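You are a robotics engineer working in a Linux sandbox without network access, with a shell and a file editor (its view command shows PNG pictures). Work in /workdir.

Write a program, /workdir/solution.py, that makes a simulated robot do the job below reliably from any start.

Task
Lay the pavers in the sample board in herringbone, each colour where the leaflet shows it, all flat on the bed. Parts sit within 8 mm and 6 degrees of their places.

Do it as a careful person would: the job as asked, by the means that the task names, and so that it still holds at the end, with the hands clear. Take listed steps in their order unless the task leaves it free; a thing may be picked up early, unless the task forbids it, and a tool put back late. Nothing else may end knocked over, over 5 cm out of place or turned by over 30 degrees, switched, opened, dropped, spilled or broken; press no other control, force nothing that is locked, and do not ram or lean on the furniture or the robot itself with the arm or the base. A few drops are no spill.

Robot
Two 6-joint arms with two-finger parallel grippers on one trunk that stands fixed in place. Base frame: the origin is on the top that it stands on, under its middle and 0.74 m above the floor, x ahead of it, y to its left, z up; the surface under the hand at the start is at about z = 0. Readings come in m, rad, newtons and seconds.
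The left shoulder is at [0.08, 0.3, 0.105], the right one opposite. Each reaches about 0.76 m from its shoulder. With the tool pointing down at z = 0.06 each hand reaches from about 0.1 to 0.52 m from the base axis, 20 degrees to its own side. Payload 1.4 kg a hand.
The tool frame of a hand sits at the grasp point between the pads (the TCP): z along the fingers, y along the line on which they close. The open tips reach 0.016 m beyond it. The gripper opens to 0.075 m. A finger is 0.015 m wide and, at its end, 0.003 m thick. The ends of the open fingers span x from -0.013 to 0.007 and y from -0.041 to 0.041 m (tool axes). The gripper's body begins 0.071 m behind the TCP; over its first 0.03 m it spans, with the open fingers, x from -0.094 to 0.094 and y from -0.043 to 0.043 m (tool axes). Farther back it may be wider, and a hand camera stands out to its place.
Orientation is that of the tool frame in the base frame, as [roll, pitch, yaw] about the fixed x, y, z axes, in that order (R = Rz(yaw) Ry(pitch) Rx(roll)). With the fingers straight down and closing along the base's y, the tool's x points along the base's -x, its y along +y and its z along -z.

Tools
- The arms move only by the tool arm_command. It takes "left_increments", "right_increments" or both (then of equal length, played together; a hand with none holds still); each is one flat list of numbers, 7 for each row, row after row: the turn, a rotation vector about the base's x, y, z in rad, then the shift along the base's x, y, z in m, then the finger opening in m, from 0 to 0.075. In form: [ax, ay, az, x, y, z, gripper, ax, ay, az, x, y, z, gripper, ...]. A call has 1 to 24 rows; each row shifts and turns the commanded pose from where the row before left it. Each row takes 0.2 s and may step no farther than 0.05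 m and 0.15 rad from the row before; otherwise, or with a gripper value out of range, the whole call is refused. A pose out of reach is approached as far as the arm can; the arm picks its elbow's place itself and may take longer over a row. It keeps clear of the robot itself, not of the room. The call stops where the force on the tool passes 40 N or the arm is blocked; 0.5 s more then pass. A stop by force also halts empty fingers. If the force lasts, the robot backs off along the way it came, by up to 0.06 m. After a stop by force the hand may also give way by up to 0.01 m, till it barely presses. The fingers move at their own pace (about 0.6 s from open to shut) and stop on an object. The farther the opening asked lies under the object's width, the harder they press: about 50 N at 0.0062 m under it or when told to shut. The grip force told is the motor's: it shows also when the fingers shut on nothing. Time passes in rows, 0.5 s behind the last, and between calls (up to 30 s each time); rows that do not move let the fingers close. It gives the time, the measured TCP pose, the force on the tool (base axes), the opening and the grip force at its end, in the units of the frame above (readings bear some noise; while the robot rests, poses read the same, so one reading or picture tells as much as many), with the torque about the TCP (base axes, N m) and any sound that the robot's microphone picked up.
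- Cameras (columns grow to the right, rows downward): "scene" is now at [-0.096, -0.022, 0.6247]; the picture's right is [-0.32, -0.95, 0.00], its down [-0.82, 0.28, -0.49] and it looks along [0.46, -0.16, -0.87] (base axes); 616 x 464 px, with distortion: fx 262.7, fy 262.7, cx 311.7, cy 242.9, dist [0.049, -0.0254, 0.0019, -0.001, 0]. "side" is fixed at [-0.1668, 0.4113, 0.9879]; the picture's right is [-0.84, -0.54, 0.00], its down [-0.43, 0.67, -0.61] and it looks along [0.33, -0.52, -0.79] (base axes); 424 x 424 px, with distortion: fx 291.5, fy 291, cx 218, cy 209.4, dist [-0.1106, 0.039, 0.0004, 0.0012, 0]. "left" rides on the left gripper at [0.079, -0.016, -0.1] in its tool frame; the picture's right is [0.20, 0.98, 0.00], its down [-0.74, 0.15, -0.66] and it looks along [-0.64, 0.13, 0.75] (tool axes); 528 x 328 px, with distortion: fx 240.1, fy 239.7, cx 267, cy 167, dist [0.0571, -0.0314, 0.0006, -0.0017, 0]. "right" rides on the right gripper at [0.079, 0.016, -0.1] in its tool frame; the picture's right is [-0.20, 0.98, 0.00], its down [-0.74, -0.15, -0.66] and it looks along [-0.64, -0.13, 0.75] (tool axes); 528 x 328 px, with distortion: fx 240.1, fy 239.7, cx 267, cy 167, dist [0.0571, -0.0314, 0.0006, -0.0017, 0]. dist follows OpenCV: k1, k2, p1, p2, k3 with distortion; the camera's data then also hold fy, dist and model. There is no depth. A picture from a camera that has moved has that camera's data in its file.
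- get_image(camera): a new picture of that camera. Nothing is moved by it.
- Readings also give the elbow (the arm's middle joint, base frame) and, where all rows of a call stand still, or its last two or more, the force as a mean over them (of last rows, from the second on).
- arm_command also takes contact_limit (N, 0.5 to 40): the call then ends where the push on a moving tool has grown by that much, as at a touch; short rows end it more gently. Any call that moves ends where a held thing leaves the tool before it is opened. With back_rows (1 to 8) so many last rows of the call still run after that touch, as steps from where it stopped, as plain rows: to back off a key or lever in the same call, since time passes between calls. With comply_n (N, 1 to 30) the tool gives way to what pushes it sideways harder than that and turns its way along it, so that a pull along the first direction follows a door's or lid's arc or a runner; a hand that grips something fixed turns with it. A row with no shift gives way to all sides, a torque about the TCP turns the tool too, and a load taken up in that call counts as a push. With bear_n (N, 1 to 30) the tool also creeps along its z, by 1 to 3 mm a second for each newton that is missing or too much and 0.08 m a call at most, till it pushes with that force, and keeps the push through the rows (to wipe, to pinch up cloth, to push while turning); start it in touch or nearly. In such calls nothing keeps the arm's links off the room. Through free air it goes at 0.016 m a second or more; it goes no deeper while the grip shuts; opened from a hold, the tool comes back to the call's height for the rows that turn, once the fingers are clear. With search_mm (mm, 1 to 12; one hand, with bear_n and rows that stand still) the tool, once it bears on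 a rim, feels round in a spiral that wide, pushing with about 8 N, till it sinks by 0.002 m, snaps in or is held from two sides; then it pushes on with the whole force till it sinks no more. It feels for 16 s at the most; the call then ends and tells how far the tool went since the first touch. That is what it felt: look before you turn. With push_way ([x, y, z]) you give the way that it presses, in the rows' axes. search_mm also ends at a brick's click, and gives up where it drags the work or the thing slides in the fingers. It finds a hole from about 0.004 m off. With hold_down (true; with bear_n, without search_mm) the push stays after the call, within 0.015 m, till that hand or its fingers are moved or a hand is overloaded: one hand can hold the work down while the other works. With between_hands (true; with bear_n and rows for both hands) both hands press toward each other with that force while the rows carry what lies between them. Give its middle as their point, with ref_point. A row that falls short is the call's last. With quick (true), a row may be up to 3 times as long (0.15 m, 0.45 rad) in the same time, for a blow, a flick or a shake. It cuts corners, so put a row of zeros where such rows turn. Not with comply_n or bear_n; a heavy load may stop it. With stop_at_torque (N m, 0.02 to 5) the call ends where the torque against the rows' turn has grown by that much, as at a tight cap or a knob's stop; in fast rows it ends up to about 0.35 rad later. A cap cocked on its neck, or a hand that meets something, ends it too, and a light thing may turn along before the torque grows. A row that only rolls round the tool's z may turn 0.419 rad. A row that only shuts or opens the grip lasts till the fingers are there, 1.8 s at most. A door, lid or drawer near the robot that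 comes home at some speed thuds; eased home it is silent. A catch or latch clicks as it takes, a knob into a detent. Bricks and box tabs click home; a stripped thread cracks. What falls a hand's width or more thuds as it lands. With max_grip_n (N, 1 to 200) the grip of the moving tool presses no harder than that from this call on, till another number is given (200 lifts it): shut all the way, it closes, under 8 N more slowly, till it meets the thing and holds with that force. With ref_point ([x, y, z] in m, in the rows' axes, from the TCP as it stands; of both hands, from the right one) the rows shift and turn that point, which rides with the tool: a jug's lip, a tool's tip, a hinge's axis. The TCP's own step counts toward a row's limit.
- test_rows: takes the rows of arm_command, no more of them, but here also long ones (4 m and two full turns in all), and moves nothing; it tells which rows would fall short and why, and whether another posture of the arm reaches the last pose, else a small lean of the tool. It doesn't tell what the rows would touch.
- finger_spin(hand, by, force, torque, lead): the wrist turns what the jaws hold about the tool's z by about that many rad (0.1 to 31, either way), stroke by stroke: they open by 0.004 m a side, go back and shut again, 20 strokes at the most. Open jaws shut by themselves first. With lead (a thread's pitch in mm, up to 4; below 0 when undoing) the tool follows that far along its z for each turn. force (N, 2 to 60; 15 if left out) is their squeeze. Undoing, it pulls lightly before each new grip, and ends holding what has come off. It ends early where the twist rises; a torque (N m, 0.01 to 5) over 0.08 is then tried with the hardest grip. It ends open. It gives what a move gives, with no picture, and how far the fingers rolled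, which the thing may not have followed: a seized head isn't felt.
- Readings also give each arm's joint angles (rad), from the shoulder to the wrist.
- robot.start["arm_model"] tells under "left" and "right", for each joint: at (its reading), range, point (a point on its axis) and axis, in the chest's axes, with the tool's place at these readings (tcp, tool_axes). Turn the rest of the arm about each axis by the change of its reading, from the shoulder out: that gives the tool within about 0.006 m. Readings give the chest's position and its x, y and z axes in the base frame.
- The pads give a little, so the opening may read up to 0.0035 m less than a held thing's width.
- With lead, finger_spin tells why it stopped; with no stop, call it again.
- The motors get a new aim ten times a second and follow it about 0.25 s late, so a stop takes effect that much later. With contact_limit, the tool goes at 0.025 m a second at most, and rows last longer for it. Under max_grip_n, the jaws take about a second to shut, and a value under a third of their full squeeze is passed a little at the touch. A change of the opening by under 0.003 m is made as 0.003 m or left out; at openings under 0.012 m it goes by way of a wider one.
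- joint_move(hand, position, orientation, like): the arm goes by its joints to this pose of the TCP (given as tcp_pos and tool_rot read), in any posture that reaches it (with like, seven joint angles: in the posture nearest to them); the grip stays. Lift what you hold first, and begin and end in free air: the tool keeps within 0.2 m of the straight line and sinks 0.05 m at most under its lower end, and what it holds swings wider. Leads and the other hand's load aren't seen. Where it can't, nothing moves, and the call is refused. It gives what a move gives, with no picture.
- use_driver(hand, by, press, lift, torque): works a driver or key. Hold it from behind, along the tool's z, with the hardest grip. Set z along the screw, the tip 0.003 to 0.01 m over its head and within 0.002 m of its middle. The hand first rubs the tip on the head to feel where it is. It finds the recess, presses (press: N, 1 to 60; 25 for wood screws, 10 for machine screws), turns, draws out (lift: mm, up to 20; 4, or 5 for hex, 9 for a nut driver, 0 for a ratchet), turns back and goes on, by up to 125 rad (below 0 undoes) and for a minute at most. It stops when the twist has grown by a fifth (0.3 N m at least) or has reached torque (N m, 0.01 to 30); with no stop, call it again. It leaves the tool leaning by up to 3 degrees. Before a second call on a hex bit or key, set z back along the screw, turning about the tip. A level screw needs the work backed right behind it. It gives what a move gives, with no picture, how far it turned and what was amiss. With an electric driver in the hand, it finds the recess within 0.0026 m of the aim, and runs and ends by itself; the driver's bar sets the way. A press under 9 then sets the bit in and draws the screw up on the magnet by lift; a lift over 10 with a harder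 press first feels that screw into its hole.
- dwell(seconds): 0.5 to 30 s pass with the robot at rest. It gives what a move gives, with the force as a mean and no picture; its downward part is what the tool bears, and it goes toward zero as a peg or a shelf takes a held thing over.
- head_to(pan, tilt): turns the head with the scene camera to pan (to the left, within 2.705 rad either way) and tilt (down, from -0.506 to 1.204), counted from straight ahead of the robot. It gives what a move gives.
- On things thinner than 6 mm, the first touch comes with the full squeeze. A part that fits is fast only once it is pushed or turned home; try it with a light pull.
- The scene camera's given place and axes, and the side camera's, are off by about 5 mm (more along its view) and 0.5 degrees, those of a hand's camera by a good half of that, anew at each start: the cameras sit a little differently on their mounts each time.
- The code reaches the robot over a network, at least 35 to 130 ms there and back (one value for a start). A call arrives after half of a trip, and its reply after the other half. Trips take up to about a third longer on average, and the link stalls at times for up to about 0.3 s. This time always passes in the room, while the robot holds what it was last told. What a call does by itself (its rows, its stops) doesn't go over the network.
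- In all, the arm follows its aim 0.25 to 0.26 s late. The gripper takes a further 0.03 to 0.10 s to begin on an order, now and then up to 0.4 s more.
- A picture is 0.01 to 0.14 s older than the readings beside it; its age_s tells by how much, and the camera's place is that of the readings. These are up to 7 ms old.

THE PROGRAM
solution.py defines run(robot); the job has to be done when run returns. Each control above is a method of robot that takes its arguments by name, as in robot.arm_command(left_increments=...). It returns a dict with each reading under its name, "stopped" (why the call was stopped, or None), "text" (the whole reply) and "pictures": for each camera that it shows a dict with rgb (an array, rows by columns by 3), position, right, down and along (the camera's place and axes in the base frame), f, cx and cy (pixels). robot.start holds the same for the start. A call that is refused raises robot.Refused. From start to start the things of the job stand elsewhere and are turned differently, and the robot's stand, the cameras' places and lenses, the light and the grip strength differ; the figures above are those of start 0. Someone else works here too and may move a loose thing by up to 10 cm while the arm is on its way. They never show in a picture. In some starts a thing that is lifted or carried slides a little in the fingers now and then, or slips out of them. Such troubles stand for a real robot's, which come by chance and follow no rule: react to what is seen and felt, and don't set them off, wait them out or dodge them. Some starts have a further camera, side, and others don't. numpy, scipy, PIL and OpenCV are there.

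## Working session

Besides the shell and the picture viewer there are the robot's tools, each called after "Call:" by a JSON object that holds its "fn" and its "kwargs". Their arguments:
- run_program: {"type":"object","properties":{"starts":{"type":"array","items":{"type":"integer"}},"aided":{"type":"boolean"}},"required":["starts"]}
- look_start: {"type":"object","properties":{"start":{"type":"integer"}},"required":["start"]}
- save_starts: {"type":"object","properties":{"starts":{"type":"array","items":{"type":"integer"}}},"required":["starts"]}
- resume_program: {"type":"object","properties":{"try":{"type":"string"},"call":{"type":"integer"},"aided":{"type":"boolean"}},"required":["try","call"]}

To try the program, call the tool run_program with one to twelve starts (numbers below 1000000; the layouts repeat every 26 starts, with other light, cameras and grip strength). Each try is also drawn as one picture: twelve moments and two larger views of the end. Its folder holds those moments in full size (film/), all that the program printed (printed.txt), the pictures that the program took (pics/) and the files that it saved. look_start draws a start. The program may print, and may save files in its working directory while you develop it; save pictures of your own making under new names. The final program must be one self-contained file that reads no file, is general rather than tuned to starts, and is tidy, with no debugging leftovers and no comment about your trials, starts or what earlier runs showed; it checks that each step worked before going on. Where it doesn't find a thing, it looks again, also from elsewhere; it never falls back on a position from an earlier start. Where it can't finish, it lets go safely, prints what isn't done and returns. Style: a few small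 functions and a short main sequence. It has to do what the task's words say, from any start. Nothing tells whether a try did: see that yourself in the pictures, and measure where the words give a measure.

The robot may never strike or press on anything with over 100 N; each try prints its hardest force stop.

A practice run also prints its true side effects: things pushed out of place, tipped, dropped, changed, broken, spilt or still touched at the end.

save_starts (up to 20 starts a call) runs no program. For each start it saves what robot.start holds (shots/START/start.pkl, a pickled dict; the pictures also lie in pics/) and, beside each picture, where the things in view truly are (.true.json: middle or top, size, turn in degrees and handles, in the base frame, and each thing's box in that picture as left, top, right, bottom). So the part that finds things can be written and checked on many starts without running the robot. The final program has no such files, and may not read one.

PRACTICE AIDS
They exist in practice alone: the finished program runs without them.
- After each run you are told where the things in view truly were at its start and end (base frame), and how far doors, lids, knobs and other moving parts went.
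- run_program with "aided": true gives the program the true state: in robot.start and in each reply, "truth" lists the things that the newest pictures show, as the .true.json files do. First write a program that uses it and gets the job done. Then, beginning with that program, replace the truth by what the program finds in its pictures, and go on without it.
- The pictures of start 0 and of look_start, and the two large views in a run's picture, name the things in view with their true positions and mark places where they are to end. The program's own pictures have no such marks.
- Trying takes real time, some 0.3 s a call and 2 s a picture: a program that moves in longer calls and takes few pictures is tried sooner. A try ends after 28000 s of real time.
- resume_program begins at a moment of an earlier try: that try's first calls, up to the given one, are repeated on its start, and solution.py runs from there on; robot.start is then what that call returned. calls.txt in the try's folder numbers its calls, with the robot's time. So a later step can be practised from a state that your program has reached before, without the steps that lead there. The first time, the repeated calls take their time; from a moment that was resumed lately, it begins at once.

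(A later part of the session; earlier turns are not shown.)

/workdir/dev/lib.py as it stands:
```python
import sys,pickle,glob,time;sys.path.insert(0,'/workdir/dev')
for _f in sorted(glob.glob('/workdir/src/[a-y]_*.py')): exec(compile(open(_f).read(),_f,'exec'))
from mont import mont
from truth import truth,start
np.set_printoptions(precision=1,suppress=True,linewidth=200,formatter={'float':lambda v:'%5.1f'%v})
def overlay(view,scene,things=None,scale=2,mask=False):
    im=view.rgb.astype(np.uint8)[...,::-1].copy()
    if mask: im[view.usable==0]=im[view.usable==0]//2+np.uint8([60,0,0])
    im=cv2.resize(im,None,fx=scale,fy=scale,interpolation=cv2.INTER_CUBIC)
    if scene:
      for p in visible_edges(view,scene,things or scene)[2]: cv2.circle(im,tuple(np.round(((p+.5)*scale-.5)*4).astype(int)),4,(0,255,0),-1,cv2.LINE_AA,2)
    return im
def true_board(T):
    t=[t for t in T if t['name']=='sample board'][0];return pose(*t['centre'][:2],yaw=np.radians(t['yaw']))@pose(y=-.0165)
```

Call:
{"fn": "run_program", "kwargs": {"starts": [5,0,19,1,2,12,20,25,6,17,21,11], "aided": true}}

```text
start 5: the program ran to its end; ended at 1260 s after 925 calls; force stops 0; side effects: none; picture: runs/021_start5/film.png
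truly, at the start (base frame, m): sample board middle [0.31, -0.292, 0.013], turned 7.0 degrees; clay paver middle [0.299, -0.059, 0.013], turned -4.0 degrees; clay paver middle [0.328, -0.628, 0.013], turned 1.0 degrees; clay paver middle [0.356, 0.163, 0.013], turned -178.0 degrees; clay paver middle [0.461, -0.555, 0.013], turned -15.0 degrees; clay paver middle [0.607, 0.002, 0.013], turned 39.0 degrees; clay paver middle [0.114, -0.523, 0.013], turned 8.0 degrees; clay paver middle [0.398, 0.066, 0.013], turned 2.0 degrees; clay paver middle [0.31, -0.528, 0.013], turned 166.0 degrees; clay paver middle [0.446, -0.036, 0.013], turned -135.0 degrees; clay paver middle [0.331, -0.757, 0.013], turned 55.0 degrees; half paver middle [0.077, -0.132, 0.013], turned -4.0 degrees; half paver middle [0.214, -0.523, 0.013], turned 0.0 degrees; half paver middle [0.586, 0.142, 0.013], turned -128.0 degrees; half paver middle [0.51, -0.732, 0.013], turned 165.0 degrees; leaflet middle [0.652, -0.385, 0.133], turned -91.0 degrees
truly, at the end (base frame, m): sample board middle [0.31, -0.292, 0.013], turned 7.0 degrees; clay paver middle [0.351, -0.225, 0.025], turned 6.0 degrees; clay paver middle [0.305, -0.281, 0.025], turned 6.0 degrees; clay paver middle [0.261, -0.34, 0.025], turned -173.0 degrees; clay paver middle [0.217, -0.396, 0.025], turned 6.0 degrees; clay paver middle [0.421, -0.372, 0.025], turned 7.0 degrees; clay paver middle [0.182, -0.323, 0.025], turned 97.0 degrees; clay paver middle [0.387, -0.299, 0.025], turned 97.0 degrees; clay paver middle [0.227, -0.267, 0.025], turned -84.0 degrees; clay paver middle [0.434, -0.242, 0.025], turned -82.0 degrees; clay paver middle [0.343, -0.355, 0.025], turned 96.0 degrees; half paver middle [0.275, -0.234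, 0.025], turned 6.0 degrees; half paver middle [0.174, -0.247, 0.025], turned -84.0 degrees; half paver middle [0.292, -0.387, 0.025], turned 7.0 degrees; half paver middle [0.44, -0.319, 0.025], turned -173.0 degrees
cpu 117; 24:survey 14 + 0; 180:right hand row 3 (row 3: the arm would meet the robot's body; shor; 180:pick failed; 185:recover True; 630:push; 653:recover True; 726:push; 754:recover True; 756:push; 782:recover True; 845:push; 869:recover True

start 0: the program ran to its end; ended at 1279 s after 977 calls; force stops 0; side effects: none; picture: runs/021_start0/film.png
truly, at the start (base frame, m): sample board middle [0.332, -0.264, 0.013], turned -89.0 degrees; clay paver middle [0.109, 0.116, 0.013], turned -75.0 degrees; clay paver middle [0.292, -0.546, 0.013], turned -3.0 degrees; clay paver middle [0.363, 0.022, 0.013], turned 29.0 degrees; clay paver middle [0.455, -0.494, 0.013], turned -8.0 degrees; clay paver middle [0.045, -0.122, 0.013], turned -117.0 degrees; clay paver middle [0.018, -0.523, 0.013], turned 82.0 degrees; clay paver middle [0.561, 0.102, 0.013], turned 111.0 degrees; clay paver middle [0.303, -0.634, 0.013], turned -22.0 degrees; clay paver middle [0.505, 0.216, 0.013], turned 162.0 degrees; clay paver middle [0.533, -0.602, 0.013], turned 177.0 degrees; half paver middle [0.141, -0.199, 0.013], turned 62.0 degrees; half paver middle [0.4, -0.772, 0.013], turned -75.0 degrees; half paver middle [0.231, 0.066, 0.013], turned 87.0 degrees; half paver middle [0.504, -0.691, 0.013], turned 14.0 degrees; box of joint sand middle [0.668, 0.31, 0.085], turned -81.0 degrees
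truly, at the end (base frame, m): sample board middle [0.332, -0.264, 0.013], turned -89.0 degrees; clay paver middle [0.292, -0.213, 0.025], turned -90.0 degrees; clay paver middle [0.395, -0.315, 0.025], turned -89.0 degrees; clay paver middle [0.343, -0.264, 0.025], turned -90.0 degrees; clay paver middle [0.237, -0.161, 0.025], turned 91.0 degrees; clay paver middle [0.24, -0.367, 0.025], turned 91.0 degrees; clay paver middle [0.313, -0.136, 0.025], turned -179.0 degrees; clay paver middle [0.319, -0.343, 0.025], turned 1.0 degrees; clay paver middle [0.367, -0.188, 0.025], turned 0.0 degrees; clay paver middle [0.37, -0.392, 0.025], turned 1.0 degrees; clay paver middle [0.265, -0.29, 0.025], turned -179.0 degrees; half paver middle [0.394, -0.239, 0.025], turned 0.0 degrees; half paver middle [0.238, -0.237, 0.025], turned 91.0 degrees; half paver middle [0.391, -0.133, 0.025], turned 91.0 degrees; half paver middle [0.293, -0.394, 0.025], turned 0.0 degrees
cpu 137; 24:survey 14 + 0; 31:pick failed; 36:recover True; 136:STOP  the held thing left the tool; the commanded pose is now the; 141:recover True; 331:slid [ -6.0  -2.0]; 363:pick failed; 368:recover True; 553:push; 574:recover True; 659:push; 688:recover True; 741:push; 765:recover True; 799:slid [  3.1   1.8]; 822:push; 846:recover True

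start 19: the program ran to its end; ended at 1366 s after 997 calls; force stops 0; side effects: none; picture: runs/021_start19/film.png
truly, at the start (base frame, m): sample board middle [0.386, -0.017, 0.013], turned -89.0 degrees; clay paver middle [0.148, 0.17, 0.013], turned -174.0 degrees; clay paver middle [0.042, -0.12, 0.013], turned 121.0 degrees; clay paver middle [0.292, 0.531, 0.013], turned 179.0 degrees; clay paver middle [0.436, -0.242, 0.013], turned 11.0 degrees; clay paver middle [0.191, 0.38, 0.013], turned -1.0 degrees; clay paver middle [0.272, -0.31, 0.013], turned 29.0 degrees; clay paver middle [0.569, 0.496, 0.013], turned -15.0 degrees; clay paver middle [0.168, -0.431, 0.013], turned 71.0 degrees; clay paver middle [0.594, 0.277, 0.013], turned 14.0 degrees; clay paver middle [0.42, -0.348, 0.013], turned -16.0 degrees; half paver middle [0.181, -0.02, 0.013], turned -81.0 degrees; half paver middle [0.109, 0.03, 0.013], turned 1.0 degrees; half paver middle [0.309, 0.249, 0.013], turned 51.0 degrees; half paver middle [0.488, -0.48, 0.013], turned -152.0 degrees; leaflet middle [0.655, -0.09, 0.133], turned -91.0 degrees
truly, at the end (base frame, m): sample board middle [0.386, -0.017, 0.013], turned -89.0 degrees; clay paver middle [0.345, 0.036, 0.025], turned 91.0 degrees; clay paver middle [0.294, -0.123, 0.025], turned 92.0 degrees; clay paver middle [0.396, -0.017, 0.025], turned 91.0 degrees; clay paver middle [0.449, -0.064, 0.025], turned 91.0 degrees; clay paver middle [0.289, 0.086, 0.025], turned -89.0 degrees; clay paver middle [0.42, 0.062, 0.025], turned 3.0 degrees; clay paver middle [0.32, -0.045, 0.025], turned 2.0 degrees; clay paver middle [0.425, -0.146, 0.025], turned -179.0 degrees; clay paver middle [0.372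, -0.095, 0.025], turned 1.0 degrees; clay paver middle [0.365, 0.112, 0.025], turned 0.0 degrees; half paver middle [0.444, 0.114, 0.025], turned 1.0 degrees; half paver middle [0.349, -0.148, 0.025], turned 91.0 degrees; half paver middle [0.446, 0.012, 0.025], turned 1.0 degrees; half paver middle [0.295, 0.005, 0.025], turned -88.0 degrees
cpu 177; 24:survey 14 + 0; 225:not seated; 231:not seated; 236:recover True; 247:pick failed; 253:not seated; 261:nudge; 282:nudge; 300:not seated; 305:recover True; 315:pick failed; 327:recover True; 567:STOP  the held thing left the tool; the commanded pose is now the; 572:recover True; 666:push; 689:recover True; 768:push; 795:recover True; 888:slid [  4.1   2.7]

start 1: the program ran to its end; ended at 1357 s after 976 calls; force stops 0; side effects: none; picture: runs/021_start1/film.png
truly, at the start (base frame, m): sample board middle [0.368, -0.247, 0.013], turned 177.0 degrees; clay paver middle [0.377, 0.121, 0.013], turned -22.0 degrees; clay paver middle [0.346, -0.541, 0.013], turned -164.0 degrees; clay paver middle [0.492, -0.025, 0.013], turned 95.0 degrees; clay paver middle [0.457, -0.439, 0.013], turned -3.0 degrees; clay paver middle [0.207, 0.259, 0.013], turned -107.0 degrees; clay paver middle [0.131, -0.552, 0.013], turned 0.0 degrees; clay paver middle [0.114, -0.01, 0.013], turned 76.0 degrees; clay paver middle [0.261, -0.673, 0.013], turned -30.0 degrees; clay paver middle [0.365, 0.347, 0.013], turned 151.0 degrees; clay paver middle [0.577, -0.532, 0.013], turned -26.0 degrees; half paver middle [0.308, -0.018, 0.013], turned -156.0 degrees; half paver middle [0.243, -0.45, 0.013], turned -50.0 degrees; half paver middle [0.517, 0.25, 0.013], turned -83.0 degrees; half paver middle [0.51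, -0.707, 0.013], turned 11.0 degrees; box of joint sand middle [0.718, 0.36, 0.085], turned -81.0 degrees
truly, at the end (base frame, m): sample board middle [0.368, -0.247, 0.013], turned 177.0 degrees; clay paver middle [0.424, -0.206, 0.025], turned -3.0 degrees; clay paver middle [0.372, -0.256, 0.025], turned 177.0 degrees; clay paver middle [0.475, -0.158, 0.025], turned 178.0 degrees; clay paver middle [0.315, -0.306, 0.025], turned -1.0 degrees; clay paver middle [0.269, -0.149, 0.025], turned -3.0 degrees; clay paver middle [0.499, -0.236, 0.025], turned -93.0 degrees; clay paver middle [0.292, -0.228, 0.025], turned -90.0 degrees; clay paver middle [0.446, -0.283, 0.025], turned -93.0 degrees; clay paver middle [0.236, -0.278, 0.025], turned 87.0 degrees; clay paver middle [0.345, -0.178, 0.025], turned 87.0 degrees; half paver middle [0.391, -0.308, 0.025], turned 88.0 degrees; half paver middle [0.495, -0.314, 0.025], turned -93.0 degrees; half paver middle [0.397, -0.155, 0.025], turned 178.0 degrees; half paver middle [0.241, -0.199, 0.025], turned -93.0 degrees
cpu 122; 24:survey 14 + 0; 456:pick failed; 461:recover True; 547:right hand row 4 (row 4: the arm would meet the robot's body; shor; 547:pick failed; 552:recover True; 637:push; 663:recover True; 733:pick failed; 738:recover True; 820:push; 845:recover True; 868:pick failed; 873:recover True

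start 2: the program ran to its end; ended at 1410 s after 981 calls; force stops 0; side effects: none; picture: runs/021_start2/film.png
truly, at the start (base frame, m): sample board middle [0.408, -0.313, 0.013], turned -91.0 degrees; clay paver middle [0.14, 0.026, 0.013], turned -93.0 degrees; clay paver middle [0.327, -0.779, 0.013], turned 70.0 degrees; clay paver middle [0.311, 0.153, 0.013], turned -138.0 degrees; clay paver middle [0.529, -0.542, 0.013], turned 17.0 degrees; clay paver middle [0.518, 0.039, 0.013], turned -29.0 degrees; clay paver middle [0.301, -0.597, 0.013], turned 64.0 degrees; clay paver middle [0.308, 0.035, 0.013], turned -30.0 degrees; clay paver middle [0.194, -0.362, 0.013], turned -70.0 degrees; clay paver middle [0.49, -0.076, 0.013], turned 2.0 degrees; clay paver middle [0.566, -0.689, 0.013], turned 49.0 degrees; half paver middle [0.101, -0.164, 0.013], turned -104.0 degrees; half paver middle [0.423, -0.612, 0.013], turned -60.0 degrees; half paver middle [0.548, 0.133, 0.013], turned 2.0 degrees; half paver middle [0.118, -0.686, 0.013], turned 86.0 degrees; box of joint sand middle [0.718, 0.26, 0.085], turned -81.0 degrees
truly, at the end (base frame, m): sample board middle [0.408, -0.313, 0.013], turned -91.0 degrees; clay paver middle [0.47, -0.363, 0.025], turned 89.0 degrees; clay paver middle [0.315, -0.208, 0.025], turned -91.0 degrees; clay paver middle [0.419, -0.315, 0.025], turned 89.0 degrees; clay paver middle [0.312, -0.416, 0.025], turned -91.0 degrees; clay paver middle [0.365, -0.258, 0.025], turned 89.0 degrees; clay paver middle [0.445, -0.236, 0.025], turned 180.0 degrees; clay paver middle [0.392, -0.183, 0.025], turned 179.0 degrees; clay paver middle [0.389, -0.391, 0.025], turned 0.0 degrees; clay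 paver middle [0.442, -0.443, 0.025], turned 0.0 degrees; clay paver middle [0.339, -0.338, 0.025], turned 179.0 degrees; half paver middle [0.363, -0.442, 0.025], turned -91.0 degrees; half paver middle [0.471, -0.288, 0.025], turned -1.0 degrees; half paver middle [0.314, -0.285, 0.025], turned 179.0 degrees; half paver middle [0.473, -0.186, 0.025], turned -1.0 degrees
cpu 145; 24:survey 14 + 0; 431:push; 453:recover True; 537:push; 558:recover True; 654:push; 674:recover True; 697:survey 4 + 10; 699:push; 721:recover True; 744:survey 4 + 10; 910:slid [  3.3   0.8]; 914:slid [  4.6   0.2]; 916:slid [ -4.4   0.1]

start 12: the program ran to its end; ended at 1207 s after 902 calls; force stops 0; side effects: none; picture: runs/021_start12/film.png
truly, at the start (base frame, m): sample board middle [0.409, 0.204, 0.013], turned -86.0 degrees; clay paver middle [0.41, 0.439, 0.013], turned 174.0 degrees; clay paver middle [0.216, -0.097, 0.013], turned 120.0 degrees; clay paver middle [0.542, 0.694, 0.013], turned 65.0 degrees; clay paver middle [0.529, -0.102, 0.013], turned 33.0 degrees; clay paver middle [0.511, 0.501, 0.013], turned 99.0 degrees; clay paver middle [0.127, 0.048, 0.013], turned -9.0 degrees; clay paver middle [0.359, 0.575, 0.013], turned -5.0 degrees; clay paver middle [0.219, -0.306, 0.013], turned -130.0 degrees; clay paver middle [0.233, 0.724, 0.013], turned 165.0 degrees; clay paver middle [0.368, -0.104, 0.013], turned 18.0 degrees; half paver middle [0.233, 0.483, 0.013], turned 133.0 degrees; half paver middle [0.475, -0.216, 0.013], turned 35.0 degrees; half paver middle [0.108, 0.487, 0.013], turned 34.0 degrees; half paver middle [0.395, -0.324, 0.013], turned -93.0 degrees
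truly, at the end (base frame, m): sample board middle [0.409, 0.204, 0.013], turned -86.0 degrees; clay paver middle [0.42, 0.206, 0.025], turned 93.0 degrees; clay paver middle [0.474, 0.16, 0.025], turned 94.0 degrees; clay paver middle [0.323, 0.096, 0.025], turned -86.0 degrees; clay paver middle [0.308, 0.299, 0.025], turned 93.0 degrees; clay paver middle [0.364, 0.254, 0.025], turned 94.0 degrees; clay paver middle [0.438, 0.285, 0.025], turned 4.0 degrees; clay paver middle [0.384, 0.332, 0.025], turned 4.0 degrees; clay paver middle [0.345, 0.174, 0.025], turned -176.0 degrees; clay paver middle [0.454, 0.079, 0.025], turned -177.0 degrees; clay paver middle [0.401, 0.127, 0.025], turned 4.0 degrees; half paver middle [0.46, 0.337, 0.025], turned 4.0 degrees; half paver middle [0.378, 0.075, 0.025], turned 4.0 degrees; half paver middle [0.469, 0.236, 0.025], turned 94.0 degrees; half paver middle [0.314, 0.223, 0.025], turned -177.0 degrees
cpu 107; 24:survey 14 + 0; 761:HIGH 8.4; 761:not seated; 773:HIGH 7.7; 773:not seated; 778:nudge; 802:recover True; 806:push; 831:recover True; 833:push; 854:recover True

start 20: the program ran to its end; ended at 1296 s after 907 calls; force stops 0; side effects: none; picture: runs/021_start20/film.png
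truly, at the start (base frame, m): sample board middle [0.369, 0.311, 0.013], turned -95.0 degrees; clay paver middle [0.336, 0.572, 0.013], turned -48.0 degrees; clay paver middle [0.622, -0.048, 0.013], turned 81.0 degrees; clay paver middle [0.425, 0.719, 0.013], turned -4.0 degrees; clay paver middle [0.433, 0.073, 0.013], turned -167.0 degrees; clay paver middle [0.555, 0.673, 0.013], turned -68.0 degrees; clay paver middle [0.186, 0.01, 0.013], turned -71.0 degrees; clay paver middle [0.188, 0.641, 0.013], turned -80.0 degrees; clay paver middle [0.154, -0.155, 0.013], turned 9.0 degrees; clay paver middle [0.456, 0.561, 0.013], turned 1.0 degrees; clay paver middle [0.457, -0.093, 0.013], turned 74.0 degrees; half paver middle [0.127, 0.454, 0.013], turned 17.0 degrees; half paver middle [0.148, 0.212, 0.013], turned 159.0 degrees; half paver middle [0.244, 0.768, 0.013], turned -178.0 degrees; half paver middle [0.337, -0.226, 0.013], turned 53.0 degrees
truly, at the end (base frame, m): sample board middle [0.369, 0.311, 0.013], turned -95.0 degrees; clay paver middle [0.426, 0.255, 0.025], turned 84.0 degrees; clay paver middle [0.266, 0.217, 0.025], turned 84.0 degrees; clay paver middle [0.332, 0.369, 0.025], turned 84.0 degrees; clay paver middle [0.377, 0.308, 0.025], turned 85.0 degrees; clay paver middle [0.285, 0.42, 0.025], turned 85.0 degrees; clay paver middle [0.367, 0.442, 0.025], turned -5.0 degrees; clay paver middle [0.41, 0.383, 0.025], turned 175.0 degrees; clay paver middle [0.347, 0.234, 0.025], turned -5.0 degrees; clay paver middle [0.394, 0.179, 0.025], turned -5.0 degrees; clay paver middle [0.299, 0.29, 0.025], turned 175.0 degrees; half paver middle [0.434, 0.331, 0.025], turned -96.0 degrees; half paver middle [0.314, 0.186, 0.025],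 turned -95.0 degrees; half paver middle [0.443, 0.433, 0.025], turned -97.0 degrees; half paver middle [0.279, 0.344, 0.025], turned -95.0 degrees
cpu 124; 24:survey 14 + 0; 126:pick failed; 131:recover True; 367:push; 387:recover True; 404:pick failed; 409:recover True; 456:push; 480:recover True; 797:push; 823:recover True

start 25: the program ran to its end; ended at 1297 s after 977 calls; force stops 0; side effects: none; picture: runs/021_start25/film.png
truly, at the start (base frame, m): sample board middle [0.364, -0.251, 0.013], turned -86.0 degrees; clay paver middle [0.382, 0.016, 0.013], turned -28.0 degrees; clay paver middle [0.128, -0.465, 0.013], turned 29.0 degrees; clay paver middle [0.067, -0.12, 0.013], turned -79.0 degrees; clay paver middle [0.495, -0.52, 0.013], turned -170.0 degrees; clay paver middle [0.39, 0.244, 0.013], turned -113.0 degrees; clay paver middle [0.259, -0.518, 0.013], turned 20.0 degrees; clay paver middle [0.372, 0.118, 0.013], turned 4.0 degrees; clay paver middle [0.244, -0.668, 0.013], turned 138.0 degrees; clay paver middle [0.21, 0.193, 0.013], turned 157.0 degrees; clay paver middle [0.617, -0.607, 0.013], turned 68.0 degrees; half paver middle [0.237, 0.012, 0.013], turned 6.0 degrees; half paver middle [0.157, -0.215, 0.013], turned -25.0 degrees; half paver middle [0.573, 0.129, 0.013], turned -176.0 degrees; half paver middle [0.483, -0.647, 0.013], turned 5.0 degrees; leaflet middle [0.669, -0.149, 0.133], turned -93.0 degrees
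truly, at the end (base frame, m): sample board middle [0.364, -0.251, 0.013], turned -86.0 degrees; clay paver middle [0.43, -0.295, 0.025], turned 94.0 degrees; clay paver middle [0.374, -0.249, 0.025], turned -86.0 degrees; clay paver middle [0.279, -0.358, 0.025], turned -86.0 degrees; clay paver middle [0.321, -0.199, 0.025], turned -86.0 degrees; clay paver middle [0.263, -0.155, 0.025], turned 93.0 degrees; clay paver middle [0.342, -0.122, 0.025], turned 4.0 degrees; clay paver middle [0.409, -0.377, 0.025], turned 5.0 degrees; clay paver middle [0.395, -0.171, 0.025], turned -176.0 degrees; clay paver middle [0.353, -0.328, 0.025], turned -176.0 degrees; clay paver middle [0.298, -0.281, 0.025], turned 4.0 degrees; half paver middle [0.418, -0.118, 0.025], turned 94.0 degrees; half paver middle [0.423, -0.219, 0.025], turned -86.0 degrees; half paver middle [0.27, -0.231, 0.025], turned 93.0 degrees; half paver middle [0.333, -0.38, 0.025], turned 4.0 degrees
cpu 130; 24:survey 14 + 0; 409:slid [ -3.3  -1.2]; 574:push; 598:recover True; 600:push; 619:recover True; 682:pick failed; 687:recover True; 689:push; 709:recover True; 792:push; 821:recover True; 834:STOP  the held thing left the tool; the commanded pose is now the; 839:recover True; 951:slid [ -5.3  -2.2]

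start 6: the program ran to its end; ended at 1185 s after 904 calls; force stops 0; side effects: none; picture: runs/021_start6/film.png
truly, at the start (base frame, m): sample board middle [0.26, 0.013, 0.013], turned -88.0 degrees; clay paver middle [0.491, -0.071, 0.013], turned 18.0 degrees; clay paver middle [0.327, -0.375, 0.013], turned 62.0 degrees; clay paver middle [0.508, 0.403, 0.013], turned 134.0 degrees; clay paver middle [0.46, -0.189, 0.013], turned 94.0 degrees; clay paver middle [0.583, 0.283, 0.013], turned 170.0 degrees; clay paver middle [0.319, -0.248, 0.013], turned -17.0 degrees; clay paver middle [0.176, 0.279, 0.013], turned 118.0 degrees; clay paver middle [0.198, -0.373, 0.013], turned -156.0 degrees; clay paver middle [0.506, 0.094, 0.013], turned 159.0 degrees; clay paver middle [0.55, -0.341, 0.013], turned 101.0 degrees; half paver middle [0.343, 0.348, 0.013], turned -162.0 degrees; half paver middle [0.371, -0.478, 0.013], turned -89.0 degrees; half paver middle [0.43, 0.529, 0.013], turned -76.0 degrees; leaflet middle [0.687, -0.032, 0.133], turned -89.0 degrees; box of joint sand middle [0.718, 0.56, 0.085], turned -81.0 degrees
truly, at the end (base frame, m): sample board middle [0.26, 0.013, 0.013], turned -88.0 degrees; clay paver middle [0.163, 0.111, 0.025], turned 92.0 degrees; clay paver middle [0.325, -0.034, 0.025], turned 92.0 degrees; clay paver middle [0.217, 0.066, 0.025], turned 92.0 degrees; clay paver middle [0.27, 0.017, 0.025], turned -90.0 degrees; clay paver middle [0.169, -0.093, 0.025], turned 92.0 degrees; clay paver middle [0.239, 0.143, 0.025], turned -178.0 degrees; clay paver middle [0.25, -0.066, 0.025], turned 2.0 degrees; clay paver middle [0.294, 0.093, 0.025], turned -180.0 degrees; clay paver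 middle [0.193, -0.016, 0.025], turned -178.0 degrees; clay paver middle [0.302, -0.116, 0.025], turned 2.0 degrees; half paver middle [0.322, 0.042, 0.025], turned 91.0 degrees; half paver middle [0.165, 0.035, 0.025], turned -88.0 degrees; half paver middle [0.318, 0.145, 0.025], turned -89.0 degrees; half paver middle [0.22, -0.118, 0.025], turned 91.0 degrees
cpu 137; 24:survey 14 + 0; 84:pick failed; 89:recover True; 553:push; 575:recover True; 671:push; 696:recover True; 758:pick failed; 763:recover True; 765:push; 784:recover True; 801:pick failed; 806:recover True; 821:pick failed; 826:recover True; 828:push; 847:recover True

start 17: the program ran to its end; ended at 1352 s after 960 calls; force stops 0; side effects: none; picture: runs/021_start17/film.png
truly, at the start (base frame, m): sample board middle [0.381, 0.088, 0.013], turned -86.0 degrees; clay paver middle [0.179, 0.358, 0.013], turned -166.0 degrees; clay paver middle [0.392, -0.277, 0.013], turned 87.0 degrees; clay paver middle [0.235, 0.456, 0.013], turned -177.0 degrees; clay paver middle [0.431, -0.139, 0.013], turned -1.0 degrees; clay paver middle [0.557, 0.439, 0.013], turned -71.0 degrees; clay paver middle [0.124, 0.017, 0.013], turned 39.0 degrees; clay paver middle [0.333, 0.362, 0.013], turned 167.0 degrees; clay paver middle [0.492, -0.397, 0.013], turned -172.0 degrees; clay paver middle [0.48, 0.327, 0.013], turned 2.0 degrees; clay paver middle [0.551, -0.285, 0.013], turned 35.0 degrees; half paver middle [0.367, 0.447, 0.013], turned -164.0 degrees; half paver middle [0.187, -0.192, 0.013], turned -178.0 degrees; half paver middle [0.453, 0.48, 0.013], turned 158.0 degrees; half paver middle [0.301, -0.184, 0.013], turned -97.0 degrees; leaflet middle [0.671, 0.036,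 0.133], turned -85.0 degrees
truly, at the end (base frame, m): sample board middle [0.381, 0.088, 0.013], turned -86.0 degrees; clay paver middle [0.179, 0.358, 0.013], turned -166.0 degrees; clay paver middle [0.392, 0.09, 0.025], turned -86.0 degrees; clay paver middle [0.447, 0.041, 0.025], turned 94.0 degrees; clay paver middle [0.336, 0.139, 0.025], turned -87.0 degrees; clay paver middle [0.28, 0.183, 0.025], turned 94.0 degrees; clay paver middle [0.316, 0.058, 0.025], turned 4.0 degrees; clay paver middle [0.357, 0.216, 0.025], turned -177.0 degrees; clay paver middle [0.424, -0.038, 0.025], turned -175.0 degrees; clay paver middle [0.41, 0.168, 0.025], turned 4.0 degrees; clay paver middle [0.37, 0.009, 0.025], turned 5.0 degrees; half paver middle [0.435, 0.223, 0.025], turned 94.0 degrees; half paver middle [0.347, -0.044, 0.025], turned 95.0 degrees; half paver middle [0.442, 0.119, 0.025], turned 4.0 degrees; half paver middle [0.287, 0.107, 0.025], turned 4.0 degrees
Not done: no red paver is to be seen; 13 of 14 pavers are laid.
cpu 158; 24:survey 13 + 0; 173:STOP  the held thing left the tool; the commanded pose is now the; 178:recover True; 305:slid [ -7.2  -1.2]; 492:push; 515:recover True; 767:survey 0 + 13; 851:search 0; 874:survey 0 + 13; 958:search 0

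start 21: the program ran to its end; ended at 1298 s after 965 calls; force stops 1, the hardest at 48 N; side effects: none; picture: runs/021_start21/film.png
truly, at the start (base frame, m): sample board middle [0.364, 0.2, 0.013], turned -90.0 degrees; clay paver middle [0.336, 0.427, 0.013], turned -2.0 degrees; clay paver middle [0.344, -0.147, 0.013], turned -15.0 degrees; clay paver middle [0.182, 0.433, 0.013], turned -14.0 degrees; clay paver middle [0.545, -0.195, 0.013], turned 15.0 degrees; clay paver middle [0.476, 0.57, 0.013], turned -4.0 degrees; clay paver middle [0.284, -0.043, 0.013], turned -26.0 degrees; clay paver middle [0.205, 0.594, 0.013], turned 88.0 degrees; clay paver middle [0.136, -0.115, 0.013], turned 177.0 degrees; clay paver middle [0.474, 0.459, 0.013], turned 49.0 degrees; clay paver middle [0.476, -0.064, 0.013], turned 140.0 degrees; half paver middle [0.139, 0.192, 0.013], turned 23.0 degrees; half paver middle [0.153, 0.015, 0.013], turned -114.0 degrees; half paver middle [0.411, 0.711, 0.013], turned 159.0 degrees; half paver middle [0.37, -0.235, 0.013], turned 26.0 degrees
truly, at the end (base frame, m): sample board middle [0.364, 0.2, 0.013], turned -90.0 degrees; clay paver middle [0.427, 0.15, 0.025], turned -90.0 degrees; clay paver middle [0.325, 0.254, 0.025], turned -90.0 degrees; clay paver middle [0.375, 0.201, 0.025], turned -90.0 degrees; clay paver middle [0.271, 0.303, 0.025], turned 92.0 degrees; clay paver middle [0.271, 0.098, 0.025], turned -90.0 degrees; clay paver middle [0.399, 0.07, 0.025], turned 0.0 degrees; clay paver middle [0.4, 0.278, 0.025], turned 0.0 degrees; clay paver middle [0.35, 0.33, 0.025], turned 180.0 degrees; clay paver middle [0.35, 0.122, 0.025], turned 1.0 degrees; clay paver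 middle [0.299, 0.175, 0.025], turned 180.0 degrees; half paver middle [0.272, 0.226, 0.025], turned -90.0 degrees; half paver middle [0.427, 0.328, 0.025], turned -90.0 degrees; half paver middle [0.322, 0.071, 0.025], turned 0.0 degrees; half paver middle [0.427, 0.228, 0.025], turned -90.0 degrees
cpu 133; 24:survey 14 + 0; 393:STOP  the held thing left the tool; the commanded pose is now the; 398:recover True; 414:STOP  the held thing left the tool; the commanded pose is now the; 419:recover True; 676:insert False; 711:HIGH 5.5; 711:not seated; 723:recover True; 741:STOP  the force on the tool passed its limit at 48 N (the reading; 741:pick failed; 746:recover True; 792:push; 815:recover True; 830:STOP  the held thing left the tool; the commanded pose is now the; 835:recover True; 884:push; 905:recover True

start 11: the program ran to its end; ended at 1055 s after 840 calls; force stops 0; side effects: none; picture: runs/021_start11/film.png
truly, at the start (base frame, m): sample board middle [0.386, -0.228, 0.013], turned -88.0 degrees; clay paver middle [0.334, 0.025, 0.013], turned -12.0 degrees; clay paver middle [0.206, -0.479, 0.013], turned -123.0 degrees; clay paver middle [0.21, 0.168, 0.013], turned 132.0 degrees; clay paver middle [0.57, -0.539, 0.013], turned 162.0 degrees; clay paver middle [0.531, 0.165, 0.013], turned -165.0 degrees; clay paver middle [0.322, -0.475, 0.013], turned 0.0 degrees; clay paver middle [0.111, 0.005, 0.013], turned -72.0 degrees; clay paver middle [0.335, -0.638, 0.013], turned -62.0 degrees; clay paver middle [0.469, 0.01, 0.013], turned 7.0 degrees; clay paver middle [0.419, -0.747, 0.013], turned -5.0 degrees; half paver middle [0.179, -0.343, 0.013], turned 52.0 degrees; half paver middle [0.424, -0.508, 0.013],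 turned 112.0 degrees; half paver middle [0.419, 0.236, 0.013], turned 16.0 degrees; half paver middle [0.186, -0.686, 0.013], turned -78.0 degrees; box of joint sand middle [0.718, 0.31, 0.085], turned -81.0 degrees
truly, at the end (base frame, m): sample board middle [0.385, -0.227, 0.013], turned -88.0 degrees; clay paver middle [0.396, -0.225, 0.025], turned -88.0 degrees; clay paver middle [0.449, -0.274, 0.025], turned -88.0 degrees; clay paver middle [0.343, -0.174, 0.025], turned 92.0 degrees; clay paver middle [0.295, -0.334, 0.025], turned 93.0 degrees; clay paver middle [0.288, -0.126, 0.025], turned 92.0 degrees; clay paver middle [0.363, -0.098, 0.025], turned 2.0 degrees; clay paver middle [0.418, -0.148, 0.025], turned -178.0 degrees; clay paver middle [0.425, -0.354, 0.025], turned 3.0 degrees; clay paver middle [0.374, -0.305, 0.025], turned -178.0 degrees; clay paver middle [0.318, -0.255, 0.025], turned 4.0 degrees; half paver middle [0.348, -0.358, 0.025], turned 92.0 degrees; half paver middle [0.441, -0.096, 0.025], turned 90.0 degrees; half paver middle [0.293, -0.201, 0.025], turned -88.0 degrees; half paver middle [0.446, -0.198, 0.025], turned 2.0 degrees
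cpu 88; 24:survey 14 + 0; 127:pick failed; 132:recover True; 549:push; 576:recover True; 754:push; 781:recover True
```

```bash
cd /workdir; cat dev/score.py | head -40; for s in 5 0 19 1 12 20 25 6 21 11; do echo == $s; awk '/pick (left|right)/{p=$0} /pick failed/{print substr(p,1,130); f=1} f&&/fallen/{print substr($0,1,120); f=0}' runs/021_start$s/trace.txt; done
```

```text
"""score.py <run folder> '<truly at the end text>' is awkward; instead read film truth if present"""
== 5
 170  233.5 pick right buff(0.084,-0.129,0.013,-3) lean -0.00 q [ 69.5 -15.2 140.7  54.6  -0.1 -75.8]
 185  254.5 fallen 0.90 buff(0.078,-0.137,0.013,-3) tilt 0 true(0.077,-0.132,0.013,-4,tilt 0) 0
== 0
  26   33.7 pick right buff(0.240,0.067,0.013,-3) lean -0.00 q [ 58.8  37.2  76.9  66.0  -0.0 -61.4]
  36   59.3 fallen 0.58 buff(0.168,0.016,0.013,-6) tilt 0 true(0.166,0.017,0.013,84,tilt 0) 0
 345  424.1 pick left dark(0.501,0.215,0.013,-18) lean -0.15 q [-11.1  43.4  65.4  62.6  -1.0  -6.7]
 368  447.7 fallen 0.70 dark(0.505,0.213,0.013,-19) tilt 0 true(0.505,0.216,0.013,162,tilt 0) 0
== 19
 238  326.4 pick left dark(0.411,0.057,0.031,0) lean -0.30 q [-42.8  45.5  60.1  75.0  27.2  37.5]
 252  347.0 fallen 0.89 dark(0.418,0.055,0.025,1) tilt 0 true(0.418,0.055,0.025,1,tilt 0) 0
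 309  457.8 pick right dark(0.417,0.052,0.035,15) lean -0.30 q [ 38.7  47.6  54.9  61.0  10.2 -28.3]
 320  473.5 fallen 0.79 dark(0.420,0.059,0.025,4) tilt 0 true(0.420,0.061,0.025,4,tilt 0) 0
== 1
 441  590.8 pick right red(0.496,-0.021,0.013,-84) lean 0.15 q [ 26.0  49.8  57.0  67.6   7.7 -111.6]
 461  613.1 fallen 0.85 red(0.493,-0.023,0.013,-84) tilt 0 true(0.492,-0.025,0.013,95,tilt 0) 0
 538  715.4 pick right dark(0.114,-0.007,0.013,76) lean -0.00 q [ 81.7  17.5 106.0  53.5  -0.0  -6.5]
 552  733.8 fallen 0.89 dark(0.115,-0.007,0.013,76) tilt 0 true(0.114,-0.010,0.013,76,tilt 0) 0
 718  983.5 pick left buff(0.517,0.255,0.013,7) lean -0.15 q [ -6.6  48.3  56.5  68.7   4.0  13.4]
 738 1006.6 fallen 0.90 buff(0.519,0.254,0.013,8) tilt 0 true(0.517,0.250,0.013,-83,tilt 0) 0
 847 1167.0 pick right buff(0.500,-0.573,0.013,-3) lean -0.30 q [-34.0  50.0  52.7  59.2   8.7  29.0]
 873 1202.1 fallen 0.91 buff(0.504,-0.574,0.013,-3) tilt 0 true(0.494,-0.574,0.013,-3,tilt 0) 0
== 12
== 20
 120  173.7 pick left dark(0.185,0.637,0.013,100) lean -0.00 q [ 73.1  30.9  87.0  60.8  -0.2  25.1]
 131  187.5 fallen 0.84 dark(0.233,0.710,0.013,88) tilt 0 true(0.240,0.713,0.013,-91,tilt 0) 0
 389  533.6 pick left red(0.418,0.613,0.013,-3) lean -0.30 q [ 42.9  43.0  65.3  57.8 -12.1 -46.6]
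 409  561.4 fallen 0.90 red(0.420,0.614,0.013,-3) tilt 0 true(0.422,0.614,0.013,-3,tilt 0) 0
== 25
 665  854.1 pick left buff(0.573,0.144,0.013,95) lean 0.60 q [ -3.5  60.8  47.2  69.6 -35.3  99.5]
 687  880.4 fallen 0.85 buff(0.579,0.144,0.013,95) tilt 0 true(0.573,0.129,0.013,-176,tilt 0) 0
== 6
  68   94.1 pick left dark(0.504,0.103,0.013,-22) lean -0.30 q [-25.0  43.9  65.1  52.9   0.7  -1.0]
  89  114.0 fallen 0.68 dark(0.507,0.101,0.013,-21) tilt 0 true(0.506,0.094,0.013,159,tilt 0) 0
 746  959.0 pick left red(0.578,0.291,0.013,-9) lean -0.30 q [ -1.4  54.6  45.5  62.5  -2.7 -11.0]
 763  979.3 fallen 0.90 red(0.579,0.288,0.013,-10) tilt 0 true(0.583,0.283,0.013,170,tilt 0) 0
 786 1019.1 pick left red(0.533,0.297,0.013,-10) lean -0.30 q [ -0.9  41.0  69.8  51.9  -3.0 -12.5]
 806 1046.2 fallen 0.89 red(0.534,0.297,0.013,-11) tilt 0 true(0.537,0.291,0.013,169,tilt 0) 0
 808 1046.2 pick left red(0.534,0.297,0.013,-11) lean -0.15 q [ -1.5  52.9  48.7  69.6  -1.3 -12.7]
 826 1072.3 fallen 0.86 red(0.532,0.298,0.013,-11) tilt 0 true(0.537,0.291,0.013,169,tilt 0) 0
== 21
 729  970.7 pick left buff(0.142,0.195,0.013,24) lean 0.60 q [-14.0   6.8 135.8  65.6 -20.7  33.6]
 746  991.7 fallen 0.91 buff(0.138,0.194,0.013,24) tilt 0 true(0.139,0.192,0.013,23,tilt 0) 0
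== 11
 112  144.1 pick right dark(0.340,-0.645,0.013,-63) lean -0.15 q [-49.5  42.4  67.5  65.3  -2.0 -10.9]
 132  164.6 fallen 0.83 dark(0.337,-0.646,0.013,-62) tilt 0 true(0.335,-0.638,0.013,-62,tilt 0) 0
```

```bash
cd /workdir; cat dev/pics.py; python dev/pics.py runs/021_start17 742 767 3 1
```

```text
exec(open('dev/lib.py').read())
# pics.py run lo hi cols scale
L=pickle.load(open(sys.argv[1]+'/log.pkl','rb'));ims=[];lab=[]
for n in range(int(sys.argv[2]),int(sys.argv[3])+1):
    if L[n][0]=='get_image': ims.append(list(L[n][2]['pictures'].values())[0]['rgb'][...,::-1].copy());lab.append(n)
mont(ims,'/tmp/a.png',int(sys.argv[4]),float(sys.argv[5]),lab)
```

View /tmp/a.png

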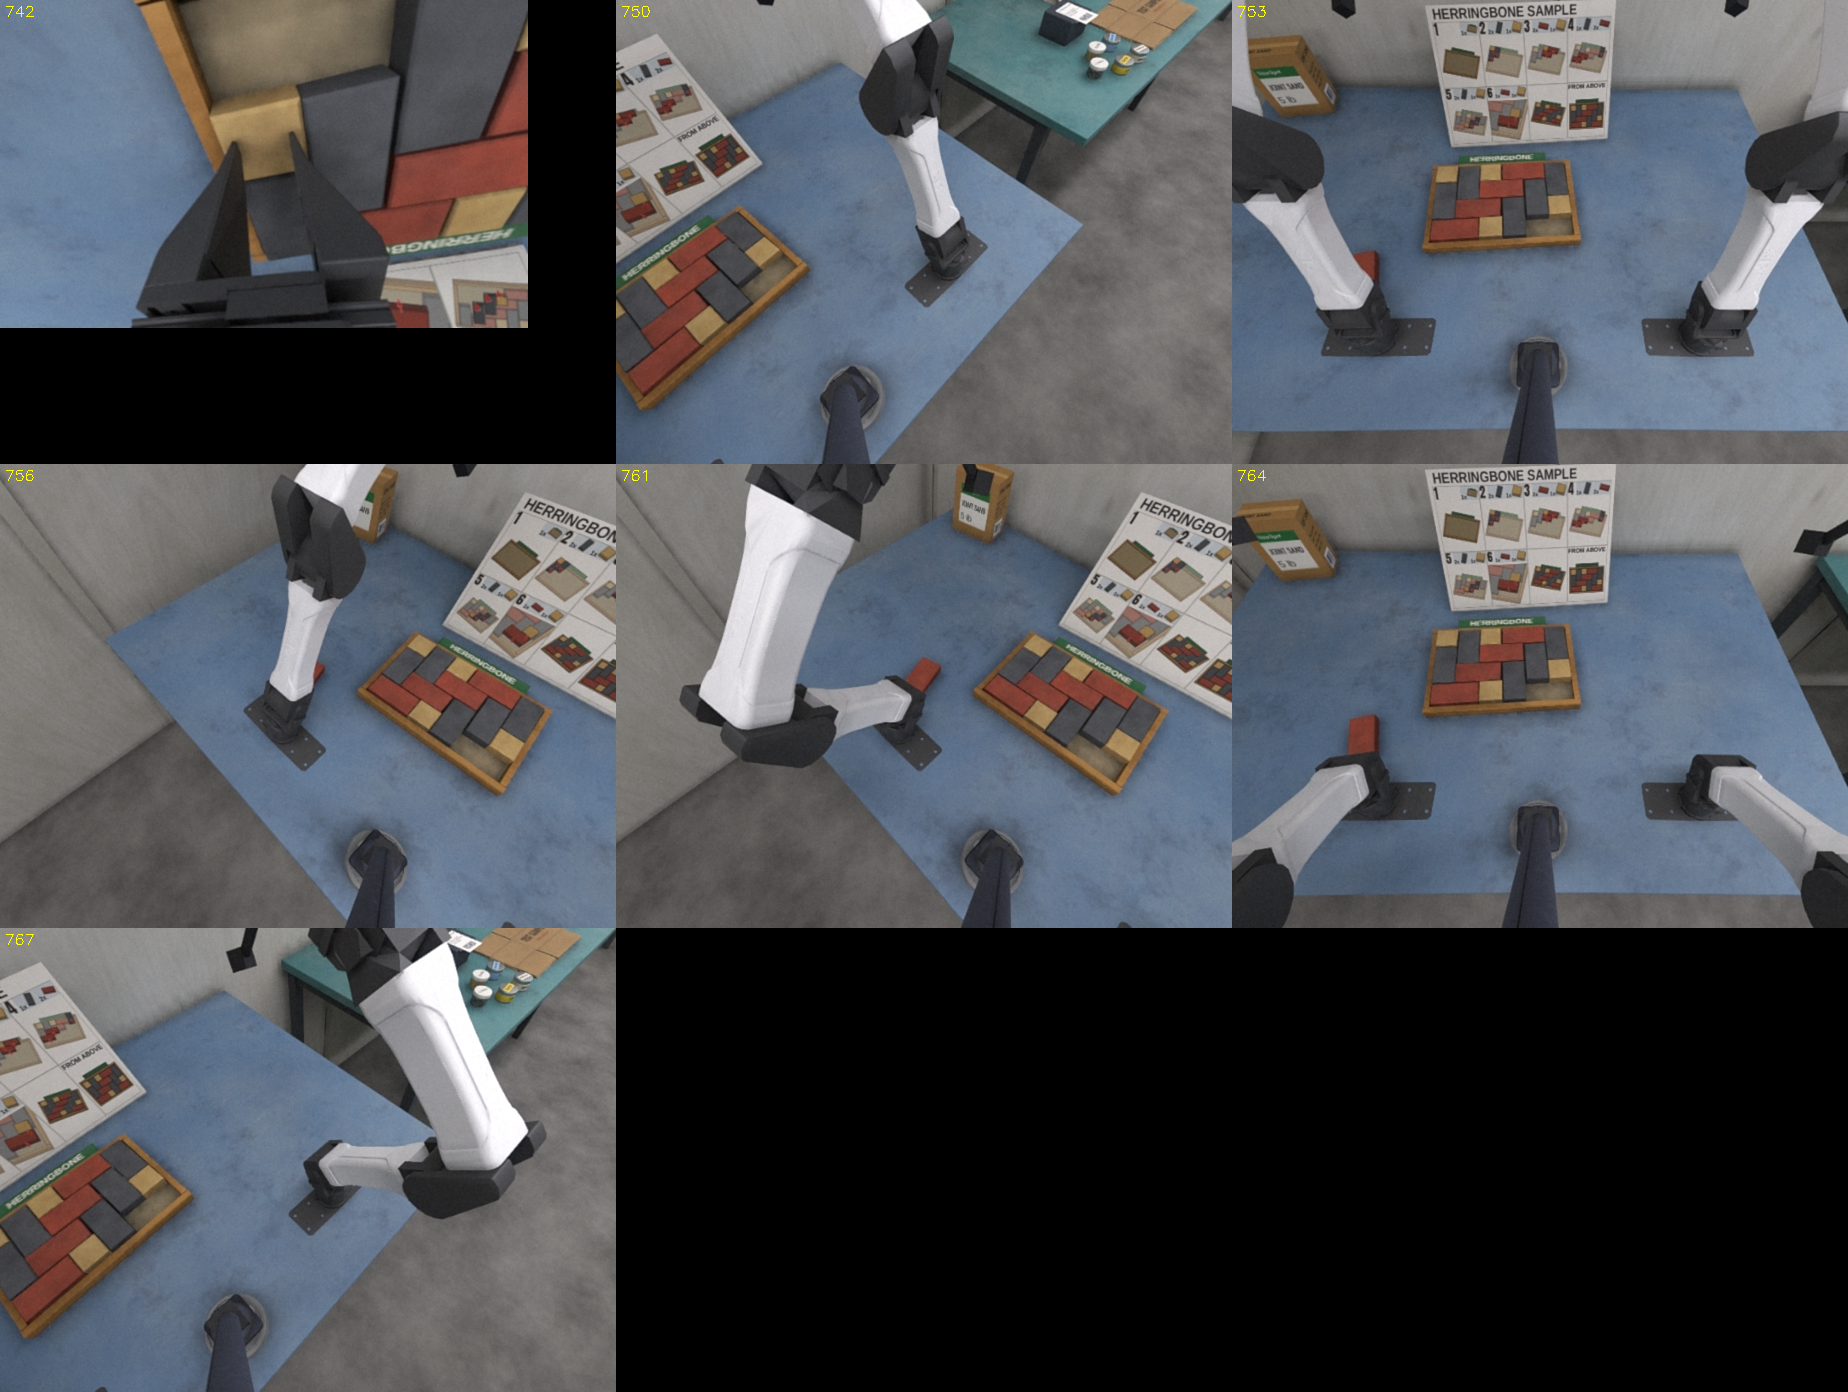

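```bash
cd /workdir; python dev/pics.py runs/021_start17 768 812 4 0.8
```

```text
(no output)
```

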